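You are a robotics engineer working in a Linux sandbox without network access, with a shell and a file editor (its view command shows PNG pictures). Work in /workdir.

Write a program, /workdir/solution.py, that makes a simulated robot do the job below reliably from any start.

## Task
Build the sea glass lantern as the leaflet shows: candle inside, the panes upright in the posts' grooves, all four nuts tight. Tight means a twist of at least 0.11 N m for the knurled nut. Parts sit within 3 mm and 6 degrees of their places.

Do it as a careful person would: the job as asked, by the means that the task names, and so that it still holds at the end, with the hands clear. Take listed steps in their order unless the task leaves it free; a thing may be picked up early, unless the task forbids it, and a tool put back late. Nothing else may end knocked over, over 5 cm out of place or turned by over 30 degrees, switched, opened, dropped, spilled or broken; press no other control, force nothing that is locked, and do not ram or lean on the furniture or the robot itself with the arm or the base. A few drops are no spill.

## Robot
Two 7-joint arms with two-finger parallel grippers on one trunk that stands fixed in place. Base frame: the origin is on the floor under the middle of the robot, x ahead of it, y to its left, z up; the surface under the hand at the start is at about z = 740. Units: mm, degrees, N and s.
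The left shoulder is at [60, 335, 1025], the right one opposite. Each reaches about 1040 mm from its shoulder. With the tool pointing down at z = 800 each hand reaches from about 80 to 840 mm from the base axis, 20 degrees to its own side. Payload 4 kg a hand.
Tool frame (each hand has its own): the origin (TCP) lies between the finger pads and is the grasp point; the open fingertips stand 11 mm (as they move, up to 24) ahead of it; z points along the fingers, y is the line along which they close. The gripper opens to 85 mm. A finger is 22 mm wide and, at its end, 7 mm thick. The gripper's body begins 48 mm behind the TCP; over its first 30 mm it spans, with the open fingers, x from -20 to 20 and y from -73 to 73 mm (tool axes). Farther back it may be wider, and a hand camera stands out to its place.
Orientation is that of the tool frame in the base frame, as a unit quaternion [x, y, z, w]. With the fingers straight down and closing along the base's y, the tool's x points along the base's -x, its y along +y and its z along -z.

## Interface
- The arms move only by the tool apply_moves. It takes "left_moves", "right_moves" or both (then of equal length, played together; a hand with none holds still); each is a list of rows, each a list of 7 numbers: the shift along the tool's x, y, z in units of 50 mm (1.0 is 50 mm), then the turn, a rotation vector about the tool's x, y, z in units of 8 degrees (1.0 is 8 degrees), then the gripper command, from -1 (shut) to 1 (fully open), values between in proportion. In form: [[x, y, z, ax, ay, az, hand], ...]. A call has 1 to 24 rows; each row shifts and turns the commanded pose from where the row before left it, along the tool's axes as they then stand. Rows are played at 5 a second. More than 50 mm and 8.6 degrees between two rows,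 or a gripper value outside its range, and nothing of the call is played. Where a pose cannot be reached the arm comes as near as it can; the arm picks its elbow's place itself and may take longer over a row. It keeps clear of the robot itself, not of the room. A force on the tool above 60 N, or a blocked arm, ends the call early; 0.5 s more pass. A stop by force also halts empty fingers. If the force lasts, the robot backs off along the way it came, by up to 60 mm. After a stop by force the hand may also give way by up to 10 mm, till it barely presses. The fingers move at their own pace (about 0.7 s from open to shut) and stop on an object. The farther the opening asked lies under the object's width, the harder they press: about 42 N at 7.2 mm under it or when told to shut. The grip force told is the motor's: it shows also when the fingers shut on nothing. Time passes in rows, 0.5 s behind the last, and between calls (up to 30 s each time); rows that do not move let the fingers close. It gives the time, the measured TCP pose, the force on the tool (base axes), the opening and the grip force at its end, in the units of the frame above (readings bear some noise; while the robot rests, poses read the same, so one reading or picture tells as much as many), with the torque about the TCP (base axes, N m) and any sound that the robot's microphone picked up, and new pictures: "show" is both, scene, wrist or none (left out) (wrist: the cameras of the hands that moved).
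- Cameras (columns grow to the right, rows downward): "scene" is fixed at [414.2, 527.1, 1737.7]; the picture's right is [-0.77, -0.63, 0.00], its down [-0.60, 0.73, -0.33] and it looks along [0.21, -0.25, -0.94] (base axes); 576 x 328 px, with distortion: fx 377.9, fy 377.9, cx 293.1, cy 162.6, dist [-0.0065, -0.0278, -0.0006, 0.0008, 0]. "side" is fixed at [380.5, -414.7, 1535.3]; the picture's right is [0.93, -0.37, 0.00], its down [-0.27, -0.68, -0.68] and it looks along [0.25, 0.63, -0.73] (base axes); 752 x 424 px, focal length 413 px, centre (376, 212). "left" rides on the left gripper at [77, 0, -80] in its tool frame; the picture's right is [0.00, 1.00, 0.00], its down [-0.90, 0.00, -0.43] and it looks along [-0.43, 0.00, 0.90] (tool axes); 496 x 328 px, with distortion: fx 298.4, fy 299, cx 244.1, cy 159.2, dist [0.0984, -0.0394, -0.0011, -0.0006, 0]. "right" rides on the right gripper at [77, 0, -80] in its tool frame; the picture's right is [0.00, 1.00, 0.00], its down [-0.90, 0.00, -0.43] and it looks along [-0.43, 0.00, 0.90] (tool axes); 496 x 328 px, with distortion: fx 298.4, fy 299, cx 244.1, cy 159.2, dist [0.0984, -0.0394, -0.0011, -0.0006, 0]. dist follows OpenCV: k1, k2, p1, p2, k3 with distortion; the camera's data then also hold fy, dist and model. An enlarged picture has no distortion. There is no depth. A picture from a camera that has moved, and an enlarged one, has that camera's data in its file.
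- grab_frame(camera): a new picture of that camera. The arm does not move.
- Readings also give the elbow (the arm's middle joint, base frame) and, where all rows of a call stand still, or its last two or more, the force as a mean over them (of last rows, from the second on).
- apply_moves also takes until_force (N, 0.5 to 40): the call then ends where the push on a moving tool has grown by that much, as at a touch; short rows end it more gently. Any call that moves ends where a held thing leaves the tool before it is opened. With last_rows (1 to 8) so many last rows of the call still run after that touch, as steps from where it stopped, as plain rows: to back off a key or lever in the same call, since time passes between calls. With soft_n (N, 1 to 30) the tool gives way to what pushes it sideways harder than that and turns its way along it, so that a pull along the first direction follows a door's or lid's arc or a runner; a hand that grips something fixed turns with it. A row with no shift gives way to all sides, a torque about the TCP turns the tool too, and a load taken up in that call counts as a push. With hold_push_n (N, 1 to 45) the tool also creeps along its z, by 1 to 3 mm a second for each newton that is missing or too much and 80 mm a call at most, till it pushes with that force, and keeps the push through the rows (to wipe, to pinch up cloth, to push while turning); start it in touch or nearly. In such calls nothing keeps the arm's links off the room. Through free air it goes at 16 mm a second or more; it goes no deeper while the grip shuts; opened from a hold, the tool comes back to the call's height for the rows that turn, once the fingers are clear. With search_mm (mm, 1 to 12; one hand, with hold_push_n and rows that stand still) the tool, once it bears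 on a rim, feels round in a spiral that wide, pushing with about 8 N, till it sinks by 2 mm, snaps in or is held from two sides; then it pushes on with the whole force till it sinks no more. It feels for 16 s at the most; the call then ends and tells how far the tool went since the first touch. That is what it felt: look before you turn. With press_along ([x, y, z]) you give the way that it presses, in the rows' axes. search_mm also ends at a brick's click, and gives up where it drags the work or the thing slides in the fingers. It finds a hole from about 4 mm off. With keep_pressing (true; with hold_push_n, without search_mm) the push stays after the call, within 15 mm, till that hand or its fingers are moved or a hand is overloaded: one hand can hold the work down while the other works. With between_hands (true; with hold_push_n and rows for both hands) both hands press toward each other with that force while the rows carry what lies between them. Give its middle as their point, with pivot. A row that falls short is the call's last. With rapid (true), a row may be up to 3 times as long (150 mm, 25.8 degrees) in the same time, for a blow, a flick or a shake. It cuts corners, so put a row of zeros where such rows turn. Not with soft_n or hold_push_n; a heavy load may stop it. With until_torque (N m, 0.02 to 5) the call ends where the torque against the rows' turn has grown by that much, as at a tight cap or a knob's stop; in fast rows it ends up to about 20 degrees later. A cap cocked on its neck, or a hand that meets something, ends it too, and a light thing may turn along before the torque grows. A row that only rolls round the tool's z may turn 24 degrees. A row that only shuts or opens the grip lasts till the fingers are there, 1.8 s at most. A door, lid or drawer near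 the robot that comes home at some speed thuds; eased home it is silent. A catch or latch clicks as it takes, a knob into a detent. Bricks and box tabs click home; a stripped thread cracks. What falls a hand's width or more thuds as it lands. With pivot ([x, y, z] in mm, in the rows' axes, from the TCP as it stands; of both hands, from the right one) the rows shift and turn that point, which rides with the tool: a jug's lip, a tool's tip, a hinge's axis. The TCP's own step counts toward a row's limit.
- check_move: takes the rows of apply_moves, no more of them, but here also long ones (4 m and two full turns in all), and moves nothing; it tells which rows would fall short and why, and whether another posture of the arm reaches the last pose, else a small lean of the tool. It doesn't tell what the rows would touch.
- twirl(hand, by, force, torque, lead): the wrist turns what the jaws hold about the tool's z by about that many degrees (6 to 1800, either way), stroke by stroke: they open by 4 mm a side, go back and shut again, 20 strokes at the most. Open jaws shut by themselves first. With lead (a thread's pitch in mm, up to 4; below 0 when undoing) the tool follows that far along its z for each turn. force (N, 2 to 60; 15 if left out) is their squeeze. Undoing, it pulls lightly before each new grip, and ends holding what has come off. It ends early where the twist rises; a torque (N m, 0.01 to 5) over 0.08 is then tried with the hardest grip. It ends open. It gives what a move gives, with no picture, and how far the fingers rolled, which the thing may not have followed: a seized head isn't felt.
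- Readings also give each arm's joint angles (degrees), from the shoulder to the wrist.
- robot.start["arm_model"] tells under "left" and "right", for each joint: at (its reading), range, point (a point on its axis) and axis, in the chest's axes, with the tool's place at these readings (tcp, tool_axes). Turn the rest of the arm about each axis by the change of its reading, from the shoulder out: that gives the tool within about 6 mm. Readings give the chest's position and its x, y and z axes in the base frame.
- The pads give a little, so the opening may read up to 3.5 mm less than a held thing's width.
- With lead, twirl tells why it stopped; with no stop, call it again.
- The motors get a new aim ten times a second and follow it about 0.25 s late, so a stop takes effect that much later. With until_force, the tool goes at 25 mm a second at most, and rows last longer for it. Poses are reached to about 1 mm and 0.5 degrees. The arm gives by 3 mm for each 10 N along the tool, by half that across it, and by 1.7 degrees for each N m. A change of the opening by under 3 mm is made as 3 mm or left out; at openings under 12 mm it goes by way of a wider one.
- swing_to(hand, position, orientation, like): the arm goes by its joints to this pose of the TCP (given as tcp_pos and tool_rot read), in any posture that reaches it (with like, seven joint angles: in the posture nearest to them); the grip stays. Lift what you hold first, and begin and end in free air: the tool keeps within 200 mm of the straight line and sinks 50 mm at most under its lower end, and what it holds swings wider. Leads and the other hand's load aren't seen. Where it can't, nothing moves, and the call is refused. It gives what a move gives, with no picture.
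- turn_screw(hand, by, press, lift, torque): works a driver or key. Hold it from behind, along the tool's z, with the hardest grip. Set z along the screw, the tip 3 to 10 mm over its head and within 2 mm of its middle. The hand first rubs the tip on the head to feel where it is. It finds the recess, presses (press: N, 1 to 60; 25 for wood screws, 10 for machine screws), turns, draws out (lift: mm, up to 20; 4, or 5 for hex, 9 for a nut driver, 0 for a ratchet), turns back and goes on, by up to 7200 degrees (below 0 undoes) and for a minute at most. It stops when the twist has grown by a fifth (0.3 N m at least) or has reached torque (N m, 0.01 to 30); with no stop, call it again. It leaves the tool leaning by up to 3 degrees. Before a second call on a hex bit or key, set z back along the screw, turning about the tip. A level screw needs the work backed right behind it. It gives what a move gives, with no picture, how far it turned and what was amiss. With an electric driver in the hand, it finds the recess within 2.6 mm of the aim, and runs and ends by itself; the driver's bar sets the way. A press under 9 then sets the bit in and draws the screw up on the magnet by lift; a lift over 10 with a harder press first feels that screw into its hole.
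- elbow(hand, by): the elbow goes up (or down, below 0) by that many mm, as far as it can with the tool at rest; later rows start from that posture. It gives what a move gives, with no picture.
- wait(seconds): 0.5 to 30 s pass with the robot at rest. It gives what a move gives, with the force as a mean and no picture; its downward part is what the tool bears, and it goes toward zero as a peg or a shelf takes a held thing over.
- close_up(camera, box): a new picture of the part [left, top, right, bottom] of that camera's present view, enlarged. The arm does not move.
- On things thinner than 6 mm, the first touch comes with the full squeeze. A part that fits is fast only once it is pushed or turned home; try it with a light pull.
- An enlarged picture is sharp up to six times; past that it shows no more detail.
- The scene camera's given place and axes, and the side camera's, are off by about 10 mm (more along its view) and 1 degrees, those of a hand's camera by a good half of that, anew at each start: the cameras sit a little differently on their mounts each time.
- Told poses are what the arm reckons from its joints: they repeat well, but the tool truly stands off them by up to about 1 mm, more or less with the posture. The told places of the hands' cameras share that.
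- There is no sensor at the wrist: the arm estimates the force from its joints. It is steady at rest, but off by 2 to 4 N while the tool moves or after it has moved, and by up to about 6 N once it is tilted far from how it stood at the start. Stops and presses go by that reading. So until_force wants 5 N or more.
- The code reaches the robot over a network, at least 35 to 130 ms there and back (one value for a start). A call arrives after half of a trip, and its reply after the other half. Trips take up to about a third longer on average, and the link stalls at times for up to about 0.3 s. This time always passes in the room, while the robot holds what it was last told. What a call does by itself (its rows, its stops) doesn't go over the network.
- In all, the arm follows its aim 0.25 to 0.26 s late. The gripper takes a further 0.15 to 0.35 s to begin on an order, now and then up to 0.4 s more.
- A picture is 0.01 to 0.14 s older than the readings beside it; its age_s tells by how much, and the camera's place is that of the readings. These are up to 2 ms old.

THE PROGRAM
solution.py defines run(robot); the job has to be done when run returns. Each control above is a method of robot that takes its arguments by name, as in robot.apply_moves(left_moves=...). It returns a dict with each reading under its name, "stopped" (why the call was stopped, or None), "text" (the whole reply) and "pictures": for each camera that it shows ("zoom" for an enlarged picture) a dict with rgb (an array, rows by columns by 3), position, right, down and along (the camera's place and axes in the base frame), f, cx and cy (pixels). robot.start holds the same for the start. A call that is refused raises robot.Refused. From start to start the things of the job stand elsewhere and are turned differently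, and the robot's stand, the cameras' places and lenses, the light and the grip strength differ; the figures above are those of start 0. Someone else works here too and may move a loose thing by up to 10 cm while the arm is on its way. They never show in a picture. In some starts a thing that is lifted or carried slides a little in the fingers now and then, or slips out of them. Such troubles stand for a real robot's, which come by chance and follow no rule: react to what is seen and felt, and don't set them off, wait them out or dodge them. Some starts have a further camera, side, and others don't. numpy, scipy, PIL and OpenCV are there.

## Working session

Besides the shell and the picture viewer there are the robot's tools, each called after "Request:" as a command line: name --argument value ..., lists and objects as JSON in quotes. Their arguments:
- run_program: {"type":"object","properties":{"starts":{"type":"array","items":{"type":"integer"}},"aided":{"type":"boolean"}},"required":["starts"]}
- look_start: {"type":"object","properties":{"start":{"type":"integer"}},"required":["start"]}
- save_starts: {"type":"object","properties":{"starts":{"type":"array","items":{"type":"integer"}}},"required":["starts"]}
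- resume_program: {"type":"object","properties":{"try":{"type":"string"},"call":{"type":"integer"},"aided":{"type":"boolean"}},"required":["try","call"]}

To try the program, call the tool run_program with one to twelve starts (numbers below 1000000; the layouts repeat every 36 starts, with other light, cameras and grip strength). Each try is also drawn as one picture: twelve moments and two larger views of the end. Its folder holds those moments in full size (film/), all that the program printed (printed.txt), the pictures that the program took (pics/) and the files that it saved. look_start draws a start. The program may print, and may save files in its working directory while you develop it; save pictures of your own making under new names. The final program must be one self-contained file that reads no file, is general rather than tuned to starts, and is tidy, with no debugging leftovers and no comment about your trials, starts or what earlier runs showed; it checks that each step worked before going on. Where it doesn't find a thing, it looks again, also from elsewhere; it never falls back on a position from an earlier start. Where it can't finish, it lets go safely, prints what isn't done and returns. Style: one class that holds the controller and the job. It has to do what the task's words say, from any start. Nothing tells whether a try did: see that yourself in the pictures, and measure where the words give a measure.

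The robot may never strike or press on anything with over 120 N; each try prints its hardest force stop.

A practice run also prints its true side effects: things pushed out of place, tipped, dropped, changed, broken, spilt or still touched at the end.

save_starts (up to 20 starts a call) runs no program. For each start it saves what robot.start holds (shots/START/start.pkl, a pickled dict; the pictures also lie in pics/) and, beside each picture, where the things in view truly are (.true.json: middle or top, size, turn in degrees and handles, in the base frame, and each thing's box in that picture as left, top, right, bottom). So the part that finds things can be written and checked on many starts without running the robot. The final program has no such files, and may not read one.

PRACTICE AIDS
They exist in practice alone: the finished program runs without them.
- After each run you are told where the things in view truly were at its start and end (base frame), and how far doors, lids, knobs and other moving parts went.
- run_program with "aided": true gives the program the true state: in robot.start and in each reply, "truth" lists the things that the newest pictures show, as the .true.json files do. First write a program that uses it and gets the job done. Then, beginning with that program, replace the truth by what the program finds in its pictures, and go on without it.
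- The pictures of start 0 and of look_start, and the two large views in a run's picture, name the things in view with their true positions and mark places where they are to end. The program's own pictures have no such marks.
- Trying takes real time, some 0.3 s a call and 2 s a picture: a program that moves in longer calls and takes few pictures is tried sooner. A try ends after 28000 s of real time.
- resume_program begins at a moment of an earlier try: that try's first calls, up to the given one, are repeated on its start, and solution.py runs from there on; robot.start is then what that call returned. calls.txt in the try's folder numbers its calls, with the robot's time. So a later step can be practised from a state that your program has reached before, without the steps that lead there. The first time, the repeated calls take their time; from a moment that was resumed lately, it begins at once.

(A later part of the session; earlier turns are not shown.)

```bash
cd /workdir; wc -l dev/*.py solution.py; cat dev/p1_core.py
```

```text
    27 dev/ba.py
     5 dev/build.py
    24 dev/det.py
    43 dev/dry.py
    17 dev/ed.py
    60 dev/ex.py
    24 dev/fing.py
    36 dev/fing2.py
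    69 dev/geo.py
    71 dev/hooks.py
    31 dev/kin.py
    12 dev/mont.py
   311 dev/p1_core.py
   194 dev/p2_parts.py
   646 dev/p3_job.py
    32 dev/vt.py
    15 dev/x_touch.py
  1235 solution.py
  2852 total
"""Builds the sea glass lantern with the left hand, guided by that hand's camera.

Lengths are in mm and angles in degrees. A pose is a 4 x 4 matrix; a part's origin is the middle of its foot.
"""
from functools import cache
from itertools import product
from types import SimpleNamespace as Record

import cv2
import numpy as np
from numpy.linalg import inv, norm
from scipy.spatial.transform import Rotation


# ---------------------------------------------------------------- poses

def shift(x=0.0, y=0.0, z=0.0):
    pose = np.eye(4)
    pose[:3, 3] = x, y, z
    return pose


def turn(x=0.0, y=0.0, z=0.0):
    """The pose that turns by a rotation vector."""
    pose = np.eye(4)
    pose[:3, :3] = cv2.Rodrigues(np.radians([x, y, z], dtype=float))[0]
    return pose


def turn_of(pose):
    return Rotation.from_matrix(pose[:3, :3]).as_rotvec(degrees=True)


def placed(pose, point):
    """The same orientation at another point."""
    pose = pose.copy()
    pose[:3, 3] = point
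    return pose


def apply(pose, points):
    return np.asarray(points, float) @ pose[:3, :3].T + pose[:3, 3]


def heading(vector):
    return float(np.degrees(np.arctan2(vector[1], vector[0])))


def tilt_of(pose):
    return float(np.degrees(np.arccos(np.clip(pose[2, 2], -1, 1))))


def wrap(angle, period=360.0):
    return (angle + period / 2) % period - period / 2


def apart(a, b):
    """The level distance between two poses."""
    return float(norm(a[:2, 3] - b[:2, 3]))


def unit(vectors):
    return vectors / (norm(vectors, axis=-1, keepdims=True) + 1e-12)


def downward(yaw, pitch=0.0):
    """The tool pointing down, its camera on the side `yaw`, the fingers leaning that way by `pitch`."""
    return turn(z=yaw) @ turn(x=180) @ turn(y=pitch)


# ---------------------------------------------------------------- shapes

def edge(start, end, face_a, face_b, step, sharp=True):
    """Samples of an edge: point, direction, the normals of its two faces, and whether it shows off the outline."""
    start, end = np.asarray(start, float), np.asarray(end, float)
    count = max(1, round(norm(end - start) / step))
    points = start + (np.arange(count)[:, None] + 0.5) / count * (end - start)
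    return np.c_[points, np.tile(np.r_[unit(end - start), face_a, face_b, sharp], (count, 1))]


def rim(corners, z, up, step):
    """The edges round the upper (up = 1) or lower (-1) face of a prism; a hole's corners run clockwise."""
    return np.vstack([edge((*a, z), (*b, z), (0, 0, up), unit(np.array([b[1] - a[1], a[0] - b[0], 0])), step)
                      for a, b in zip(corners, np.roll(corners, -1, 0))])


def flanks(corners, low, high, step, sharp=False):
    """The upright edges of a prism."""
    sides = np.roll(corners, -1, 0) - corners
    normals = unit(np.c_[sides[:, 1], -sides[:, 0], np.zeros(len(sides))])
    return np.vstack([edge((*corner, low), (*corner, high), normals[i - 1], normals[i], step, sharp)
                      for i, corner in enumerate(corners)])


def circle(radius, count=48, middle=(0, 0), phase=0.0):
    angles = np.radians(phase) + np.arange(count) * 2 * np.pi / count
    return radius * np.c_[np.cos(angles), np.sin(angles)] + middle


def oblong(half_x, half_y):
    return np.array([(half_x, half_y), (-half_x, half_y), (-half_x, -half_y), (half_x, -half_y)], float)


def fourfold(corners):
    return np.vstack([np.array(corners, float) @ turn(z=angle)[:2, :2].T for angle in (0, 90, 180, 270)])


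def moved_edges(pose, edges):
    directions = (edges[:, 3:12].reshape(-1, 3) @ pose[:3, :3].T).reshape(-1, 9)
    return np.c_[apply(pose, edges[:, :3]), directions, edges[:, 12]]


def block(half_x, half_y, low, high, middle=(0, 0), rounding=0.0):
    return (*middle, (low + high) / 2, half_x, half_y, (high - low) / 2, rounding)


def drum(radius, low, high, middle=(0, 0)):
    return block(radius, radius, low, high, middle, radius)


def distance(solids, points):
    """How far points lie outside the nearest of some blocks and drums; below 0 inside."""
    nearest = np.full(points.shape[:-1], np.inf)
    for solid in np.asarray(solids, float):
        out = np.abs(points - solid[:3]) - solid[3:6]
        x, y, z = out[..., 0] + solid[6], out[..., 1] + solid[6], out[..., 2]
        flat = np.hypot(np.maximum(x, 0), np.maximum(y, 0)) + np.minimum(np.maximum(x, y), 0) - solid[6]
        nearest = np.minimum(nearest, np.hypot(np.maximum(flat, 0), np.maximum(z, 0))
                             + np.minimum(np.maximum(flat, z), 0))
    return nearest


def screened(solids, points, ways):
    """Whether the rays from points pass through any of some blocks and drums."""
    hit, ways = np.zeros(len(points), bool), ways + 1e-9
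    flat = (ways[:, :2] ** 2).sum(1)
    for solid in np.asarray(solids, float):
        inward, half = solid[:3] - points, (solid[3:6] - 0.25) * np.sign(ways)
        enter, leave = ((inward - half) / ways).max(1), ((inward + half) / ways).min(1)
        if solid[6]:
            nearest = (inward[:, :2] * ways[:, :2]).sum(1) / flat
            chord = np.sqrt(np.maximum(nearest ** 2 + ((solid[6] - 0.25) ** 2 - (inward[:, :2] ** 2).sum(1)) / flat, 0))
            enter, leave = np.maximum(enter, nearest - chord), np.minimum(leave, nearest + chord)
        hit |= leave > np.maximum(enter, 0)
    return hit


def corners_of(solid):
    return np.array(solid[:3]) + np.array(list(product((-1, 1), repeat=3))) * solid[3:6]


# ---------------------------------------------------------------- pictures

def make_view(picture, camera, hiding=()):
    """A picture with its camera's pose. `hiding` holds the corners of convex things that cover parts of it."""
    lab = cv2.cvtColor(np.asarray(picture["rgb"], np.float32) / 255, cv2.COLOR_RGB2Lab)
    view = Record(lab=cv2.GaussianBlur(lab, (0, 0), 0.8), camera=camera, f=picture["f"], grains={},
                  centre=np.array([picture["cx"], picture["cy"]]) - 0.5, clear=np.zeros(lab.shape[:2], np.uint8))
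    view.clear[3:-3, 3:-3] = 1
    for corners in hiding:
        pixels, depth = project(view, corners)
        if depth.min() > 5:
            cv2.fillConvexPoly(view.clear, cv2.convexHull(np.round(pixels).astype(np.int32)), 0)
    return view


def project(view, points):
    local = (np.asarray(points, float) - view.camera[:3, 3]) @ view.camera[:3, :3]
    return view.f * local[..., :2] / np.maximum(local[..., 2:], 1) + view.centre, local[..., 2]


def ray(view, pixels):
    flat = (np.asarray(pixels, float) - view.centre) / view.f
    return np.concatenate([flat, np.ones_like(flat[..., :1])], -1) @ view.camera[:3, :3].T


def on_plane(view, pixels, point, normal=(0, 0, 1)):
    """Where the rays through pixels meet a plane."""
    rays, eye = ray(view, pixels), view.camera[:3, 3]
    return eye + rays * (np.dot(point - eye, normal) / np.dot(rays, normal))[..., None]


def sample(image, pixels, border=cv2.BORDER_REPLICATE):
    grid = np.asarray(pixels, np.float32)
    values = cv2.remap(image, grid.reshape(len(grid), -1, 2), None, cv2.INTER_LINEAR, borderMode=border)
    return values.reshape(grid.shape[:-1] + image.shape[2:])


def in_sight(view, pixels):
    return sample(view.clear, pixels, cv2.BORDER_CONSTANT) > 0


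def seen_edges(view, shape, pose):
    """The edge samples that face the camera: their points, pixels, normals in the picture, and pixels per mm."""
    edges = shape.edges
    toward = unit(apply(inv(pose), view.camera[:3, 3]) - edges[:, :3])
    front_a, front_b = (edges[:, 6:9] * toward).sum(1) > 0, (edges[:, 9:12] * toward).sum(1) > 0
    keep = np.where(edges[:, 12] > 0, front_a | front_b, front_a != front_b)
    keep &= norm(np.cross(edges[:, 3:6], toward), axis=1) > 0.05 + 0.55 * (np.arange(len(edges)) * 0.618 % 1)
    edges = edges[keep][~screened(shape.solids, edges[keep, :3], toward[keep])]
    points = apply(pose, edges[:, :3])
    pixels, depth = project(view, points)
    along = unit(project(view, points + 0.1 * edges[:, 3:6] @ pose[:3, :3].T)[0] - pixels)
    return points, pixels, np.c_[-along[:, 1], along[:, 0]], view.f / np.maximum(depth, 1)


def grain(view, shrink):
    """The direction of the edges in a picture, as a doubled angle, and near 0 where there is none."""
    if shrink not in view.grains:
        lab = cv2.resize(view.lab, None, fx=1 / shrink, fy=1 / shrink, interpolation=cv2.INTER_AREA)
        dx, dy = cv2.Scharr(lab, -1, 1, 0, scale=1 / 32), cv2.Scharr(lab, -1, 0, 1, scale=1 / 32)
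        xx, yy, xy = (dx * dx).sum(2), (dy * dy).sum(2), (dx * dy).sum(2)
        weight = cv2.resize(view.clear, lab.shape[1::-1]) / (xx + yy + 2.0 + 4 * np.median(xx + yy))
        view.grains[shrink] = np.dstack([(xx - yy) * weight, 2 * xy * weight]).astype(np.float32)
    return view.grains[shrink]


def doubled(normals):
    return np.c_[normals[:, 0] ** 2 - normals[:, 1] ** 2, 2 * normals[:, 0] * normals[:, 1]]


def peaks(scores, count, spacing):
    """The highest points of a map, as (score, pixel)."""
    scores, found = scores.copy(), []
    for _ in range(count):
        _, best, _, pixel = cv2.minMaxLoc(scores)
        found.append((best, np.array(pixel, float)))
        cv2.circle(scores, pixel, max(2, int(spacing)), -1e6, -1)
    return found


def match(view, shape, poses, reach=np.inf, count=1, cell=0.8, normal=(0, 0, 1)):
    """Slides a shape over a picture from each of some poses, within a plane; gives (score, pose), best first."""
    found = []
    for pose in poses:
        points, pixels, normals, scale = seen_edges(view, shape, pose)
        if len(points) < 8 or np.ptp(pixels, axis=0).max() > 1500:
            continue
        shrink = max(1, round(cell * scale.mean()))
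        field, middle = grain(view, shrink), np.median(points, axis=0)
        home = project(view, middle)[0]
        cells = np.round((pixels - home) / shrink).astype(int)
        half = np.abs(cells).max(0)
        stencil = np.zeros((2 * half[1] + 1, 2 * half[0] + 1, 2), np.float32)
        np.add.at(stencil, (cells[:, 1] + half[1], cells[:, 0] + half[0]), doubled(normals) / len(cells))
        scores = sum(cv2.filter2D(field[..., i], -1, stencil[..., i], borderType=cv2.BORDER_CONSTANT) for i in (0, 1))
        rows, columns = np.indices(scores.shape) * shrink
        scores[np.hypot(columns - home[0], rows - home[1]) > reach * scale.mean() + shrink] = -1
        for score, pixel in peaks(scores, count, 10 * scale.mean() / shrink):
            there = on_plane(view, (pixel + 0.5) * shrink - 0.5, middle, normal)
            found.append((score, shift(*(there - middle)) @ pose))
    return sorted(found, key=lambda hit: -hit[0])


def edge_offsets(view, shape, pose, reach):
    """Looks across each seen edge for the nearest clear step in colour.

    Gives the points, the way each is measured along, how far off its step lies, and how clear that is (0 to 1).
    """
    points, pixels, normals, scale = seen_edges(view, shape, pose)
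    keep = in_sight(view, pixels) if len(points) else np.zeros(0, bool)
    if not keep.any():
        return np.zeros((0, 8))
    points, pixels, normals, scale = points[keep], pixels[keep], normals[keep], scale[keep]
    span = np.maximum(reach * scale, 1.6)[:, None]
    steps = np.arange(-int(span.max()) - 3, int(span.max()) + 4)
    lines = pixels[:, None] + steps[:, None] * normals[:, None]
    along = np.c_[normals[:, 1], -normals[:, 0]][:, None] * np.clip(0.2 * scale, 0.5, 2)[:, None, None]
    profile = sum(sample(view.lab, lines + k * along) for k in (-1, 0, 1)) / 3
    slope = norm(profile[:, 2:] - profile[:, :-2], axis=2) / 2
    before, here, after, steps = slope[:, :-2], slope[:, 1:-1], slope[:, 2:], steps[2:-2]
    merit = np.sqrt(here) * np.maximum(1 - (steps / (span + 0.5)) ** 2, 0) * ((here >= before) & (here > after))
    best = np.arange(len(points)), merit.argmax(1)
    bend = np.minimum(before[best] - 2 * here[best] + after[best], -1e-6)
    offset = steps[best[1]] + np.clip((before[best] - after[best]) / (2 * bend), -0.5, 0.5)
    clarity = here[best] ** 4 / (here[best] ** 4 + 1.0) * (merit[best] > 0)
    ways = np.c_[normals, -(normals * (pixels - view.centre)).sum(1) / view.f] @ view.camera[:3, :3].T
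    return np.c_[points, ways, offset / scale, clarity]


def fit(views, shape, pose, freedom, reaches=(2.0, 1.2, 0.7, 0.5, 0.35), axes=None):
    """Draws a shape's edges onto those in pictures; gives (the share of them that is found, the pose).

    `freedom` is how far the pose may well be off along and about x, y and z of `axes` (else the base frame's).
    """
    axes = shift(*pose[:3, 3]) if axes is None else axes
    stiffness, total = 1 / (np.asarray(freedom, float) + 1e-4) ** 2, np.zeros(6)
    for reach in reaches:
        found = np.vstack([edge_offsets(view, shape, pose, reach) for view in views])
        points, ways = apply(inv(axes), found[:, :3]), found[:, 3:6] @ axes[:3, :3]
        slopes, change = np.c_[ways, np.radians(np.cross(points, ways))], np.zeros(6)
        for spread in reach * np.array([1.0, 0.6, 0.4, 0.3]):
            weight = found[:, 7] / (1 + ((found[:, 6] - slopes @ change) / spread) ** 2) ** 2 / 0.3 ** 2
            change = np.linalg.solve(slopes.T * weight @ slopes + np.diag(stiffness),
                                     slopes.T @ (weight * found[:, 6]) - stiffness * total)
        total += change
        pose = axes @ shift(*change[:3]) @ turn(*change[3:]) @ inv(axes) @ pose
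    return support(views, shape, pose), pose


def support(views, shape, pose, cell=0.3):
    """How well pictures show a shape's edges where a pose puts them, from 0 (by chance) to 1."""
    agreement = [np.zeros(0)]
    for view in views:
        _, pixels, normals, scale = seen_edges(view, shape, pose)
        if len(pixels):
            shrink = max(1, round(cell * scale.mean()))
            found = sample(grain(view, shrink), (pixels + 0.5) / shrink - 0.5)
            agreement.append((found * doubled(normals)).sum(1)[in_sight(view, pixels)])
    agreement = np.concatenate(agreement)
    return float(agreement.sum() / max(len(agreement), 40))
```

```bash
cd /workdir; cat dev/p2_parts.py
```

```text
from p1_core import *


# ---------------------------------------------------------------- the arm and the hand

SHOULDER = np.array([60.0, 335.0, 1025.0])
UPPER_ARM, FOREARM, WRIST_TO_TCP, REACH = 421.0, 314.0, 310.0, 725.0
EASY_REACH = 608.0
WIDE_OPEN = 85.0
FRAME = np.array([496, 328])


def wrist_of(tool):
    """The way from the shoulder to the wrist."""
    return tool[:3, 3] - WRIST_TO_TCP * tool[:3, 2] - SHOULDER


def strain(tool):
    """How awkward a pose of the tool is for the arm with its elbow up; infinite where it can't be had."""
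    wrist = wrist_of(tool)
    span, lean = norm(wrist), 180 - tilt_of(tool)
    if not 330 < span <= REACH or lean > 68:
        return np.inf
    slope = np.arcsin(wrist[2] / span) - np.arccos((span ** 2 + FOREARM ** 2 - UPPER_ARM ** 2) / (2 * span * FOREARM))
    forearm = np.append(np.cos(slope) * unit(wrist[:2]), np.sin(slope)) @ tool[:3, :3]
    bend, roll = np.degrees(np.arccos(forearm[2])), abs(heading(forearm))
    if not 15 < bend < 108 or roll > 150:
        return np.inf
    return max(span - 680, 0) / 25 + (roll / 110) ** 4 + (lean / 45) ** 2


def leaning(axis):
    """The tool along an axis, by the least turn from pointing down with its camera ahead."""
    return turn(*unit(np.cross((0, 0, -1), axis)) * np.degrees(np.arccos(np.clip(-axis[2], -1, 1)))) @ downward(0)


def blend(start, end, share):
    """A pose of the tool between two others; it rolls by the way that keeps the wrist within its range."""
    yaws = []
    for tool in (start, end):
        outward = heading(wrist_of(tool))
        yaws.append(outward + wrap(-heading((inv(leaning(tool[:3, 2])) @ tool)[:3, 0]) - outward))
    mean = start + share * (end - start)
    return placed(leaning(unit(mean[:3, 2])) @ turn(z=-yaws[0] - share * (yaws[1] - yaws[0])), mean[:3, 3])


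def within_reach(tool):
    """A pose of the tool, drawn toward the shoulder at its own height if the arm is too short for it."""
    wrist = wrist_of(tool)
    excess = norm(wrist[:2]) - np.sqrt((REACH - 0.1) ** 2 - wrist[2] ** 2)
    return shift(*-max(excess, 0) * unit(wrist[:2])) @ tool


def fingertip(opening):
    """How far the fingertips stand ahead of the TCP."""
    return float(np.sqrt(57.5 ** 2 - (opening / 2 - 5.5) ** 2) - 33)


def finger_blocks(opening):
    """The room that the pads and the links behind them take, in the tool frame."""
    tip, half = fingertip(opening), opening / 2
    layers = [(11, half, half + 7, 38, 0), (9, half, half + 13, 38, 12), (14, half, half + 20, 45, 30),
              (19, half, half + 31, 62, 40), (20, min(half, 25), max(half + 31, 62), tip + 78, 62)]
    return [block(x, (outer - inner) / 2, tip - back, tip - front, (0, side * (inner + outer) / 2))
            for x, inner, outer, back, front in layers for side in (1, -1)]


def skin(solids, spacing):
    """Points all over some blocks."""
    points = []
    for solid in np.asarray(solids, float):
        lines = [np.linspace(-1, 1, int(2 * half / spacing) + 2) for half in solid[3:6]]
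        grid = np.stack(np.meshgrid(*lines), -1).reshape(-1, 3)
        points.append(solid[:3] + grid[np.abs(grid).max(1) == 1] * solid[3:6])
    return np.vstack(points)


@cache
def hand_points(opening, width):
    """Points all over the open fingers, the pads shut to a width, the camera and the wrist, in the tool frame."""
    body = [np.c_[circle(radius, 24), np.full(24, z)]
            for radius, levels in ((39, range(-75, -135, -10)), (48, range(-135, -360, -15))) for z in levels]
    return np.vstack([skin(finger_blocks(opening) + finger_blocks(width)[:2] + [block(20, 16, -118, -76, (83, 0))], 8)] + body)


# ---------------------------------------------------------------- the kit

TABLE, BOARD_TOP, CRUISE = 740.0, 752.0, 950.0
RODS, ROD_TOP = oblong(52, 52), 140.0
THREAD_PITCH, TWIST = 0.8, 0.2


def make_shape(edges, solids, **facts):
    return Record(**facts, edges=np.vstack(edges), solids=solids)


def spins(step, end=360):
    return [turn(z=angle) for angle in np.arange(0, end, step)]


def grip(width, point, spin, pitch, roll=0.0, inset=11.0):
    """The tool's pose on a part of some width, with a point of the part `inset` behind the fingertips."""
    return spin @ shift(*point) @ turn(x=roll) @ downward(0, pitch) @ shift(z=inset - fingertip(width))


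def open_fingers():
    """The two pads, fully open, in the tool frame."""
    arc = circle(4.9, 24)
    outline = np.vstack([(11, -26.7), arc[:7] + (6.1, 5.85), arc[6:13] + (-6.03, 5.85), (-10.93, -26.7)])
    edges = []
    for side in (1, -1):
        pad = np.vstack([rim(outline, side * 0.12, -side, 0.5), rim(outline, side * 1.7, side, 0.5),
                         rim(outline, side * 6.75, side, 0.5), flanks(outline, side * 0.12, side * 6.75, 0.5)])
        heel = edge((11, -26.7, side * 1.7), (11, -26.7, side * 6.75), (1, 0, 0), (0, -1, 0), 0.25)
        edges.append(moved_edges(shift(y=-WIDE_OPEN / 2 * side) @ turn(x=90 + 0.05 * side),
                                 np.vstack([pad[pad[:, 1] > -26.6], heel])))
    return make_shape(edges, [])


def board_shape():
    return make_shape([rim(oblong(170, 370), 0, 1, 8), rim(oblong(165, 365), 0, 1, 8)],
                      [block(170, 370, TABLE - BOARD_TOP - 20, 0)])


def rods_shape(low):
    """The base's four rods from a height up."""
    rod = np.vstack([rim(circle(1.55, 24), ROD_TOP, 1, 1), flanks(circle(2.4, 24), low, ROD_TOP - 3, (ROD_TOP - low) / 40)])
    return make_shape([moved_edges(shift(*place), rod) for place in RODS], [drum(2.3, 0, ROD_TOP, place) for place in RODS])


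def base_kind():
    plate, deck, rods = oblong(74.7, 74.7), fourfold([(70.8, -40), (70.8, 40), (40, 40)]), rods_shape(22)
    return make_shape(
        [rim(plate, 19.5, 1, 4), rim(plate, 0.5, -1, 4), rim(deck, 24, 1, 8), rim(circle(23.2), 26, 1, 4),
         rim(circle(20.3)[::-1], 26, 1, 4), rods.edges], [block(74.7, 74.7, 0, 19.5)] + rods.solids,
        name="base", count=1, rests=spins(3, 90), width=46, opening=56, leans=[0], entry=0,
        grips=[(0, grip(46, (0, 0, 24.3), spin, 0, inset=0)) for spin in spins(90)])


def candle_kind():
    outline = circle(19)
    return make_shape(
        [rim(outline, 41.3, 1, 3), rim(outline, 0.5, -1, 3), flanks(outline, 1, 41, 2)],
        [drum(18.9, 0, 41.3), drum(4, 0, 58)],
        name="candle", count=1, rests=[np.eye(4)], width=38, opening=52, leans=[0], entry=3, alike=spins(15),
        grips=[(abs(pitch - 15) / 30, grip(38, (0, 0, 29), spin, pitch)) for spin in spins(15) for pitch in (0, 15, 30, 45)])


def post_kind():
    outline = fourfold([(7, 3.15), (11, 3.15), (11, 11), (3.15, 11), (3.15, 7)])
    mouth = fourfold([(7, 3.6), (11, 3.6), (11, 11), (3.6, 11), (3.6, 7)])
    return make_shape(
        [rim(mouth, 99.3, 1, 1), rim(oblong(4, 4)[::-1], 100, 1, 1), rim(outline, 0, -1, 1), flanks(outline, 0, 96, 4, True)],
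        [block(7, 7, 0, 99)] + [block(3.9, 3.9, 0, 99, middle) for middle in oblong(7.1, 7.1)],
        name="post", count=4, rests=spins(10, 90), width=22, opening=34, leans=[0], entry=120, alike=spins(90),
        grips=[(abs(pitch - 15) / 30, grip(22, (0, 0, 87), spin, pitch)) for spin in spins(90) for pitch in (5, 15, 25, 35, 45)])


def pane_kind():
    outline = oblong(44.5, 2.5)
    return make_shape(
        [rim(outline, 93.5, 1, 1), rim(outline, 0.5, -1, 1), flanks(outline, 0, 93, 2)], [block(44.5, 2.5, 0, 93.5)],
        name="pane", count=4, rests=spins(4, 180), width=5, opening=22, leans=[0, 2, -2, 4, -4], entry=96, alike=spins(180),
        grips=[(abs(pitch - 10) / 20 + ahead / 40, grip(5, (ahead, 0, 81), spin, pitch))
               for spin in spins(180) for pitch in (0, 10, 20, 30, 40) for ahead in (0, 18)])


def roof_kind():
    plate = oblong(70, 70)
    rope = [edge((-36, y, 49), (36, y, 49), (0, 0, 1), (0, np.sign(y), 0), 3) for y in (-5, 5)]
    holes = [rim(circle(3.25, 20, place)[::-1], 8, 1, 3) for place in RODS]
    return make_shape(
        [rim(plate, 8, 1, 3), rim(plate, 0, -1, 3), rim(circle(18)[::-1], 8, 1, 3)] + rope + holes,
        [block(70, 70, 0, 8), block(41, 4.5, 30, 48)],
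        name="roof", count=1, rests=[shift(z=12) @ spin for spin in spins(3, 180)], width=12, opening=34, leans=[0],
        entry=20, alike=spins(180),
        grips=[(abs(pitch - 15) / 30 + abs(roll) / 6, grip(12, (0, 0, 50), spin, pitch, roll))
               for spin in spins(180) for pitch in (5, 15, 25, 35) for roll in (0, 4, -4, 8, -8, 14, -14)])


def nut_kind():
    head, boss, hole = circle(11.55, 12, phase=15), circle(7, 24), circle(2.8, 24)[::-1]
    return make_shape(
        [rim(head, 12, 1, 1), rim(head, 3, -1, 1), flanks(head, 3, 12, 1), rim(boss, 0, -1, 1), rim(hole, 12, 1, 1),
         rim(hole, 0, -1, 1)], [drum(11.1, 3, 12), drum(6.9, 0, 12)],
        name="nut", count=4, rests=spins(10, 30), width=22, opening=36, leans=[0], entry=7, alike=spins(30),
        grips=[(min(abs(pitch), 60) / 30 + (pitch < 0) + (5.5 - inset) / 2 + abs(aside) / 3,
                grip(22, (0, 0, 7.5), spin, pitch, inset=inset) @ shift(x=aside))
               for spin, pitch in product(spins(30), (0, 15, 30, 45, 60, 155, -30, -40, -125))
               for inset, aside in product((5.5, 3, 1.5, 0, -1), (0, 4, -4))])


FINGERS, BOARD, ROD_TIPS = open_fingers(), board_shape(), rods_shape(ROD_TOP - 11)
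BASE, CANDLE, POST, PANE, ROOF, NUT = base_kind(), candle_kind(), post_kind(), pane_kind(), roof_kind(), nut_kind()
```

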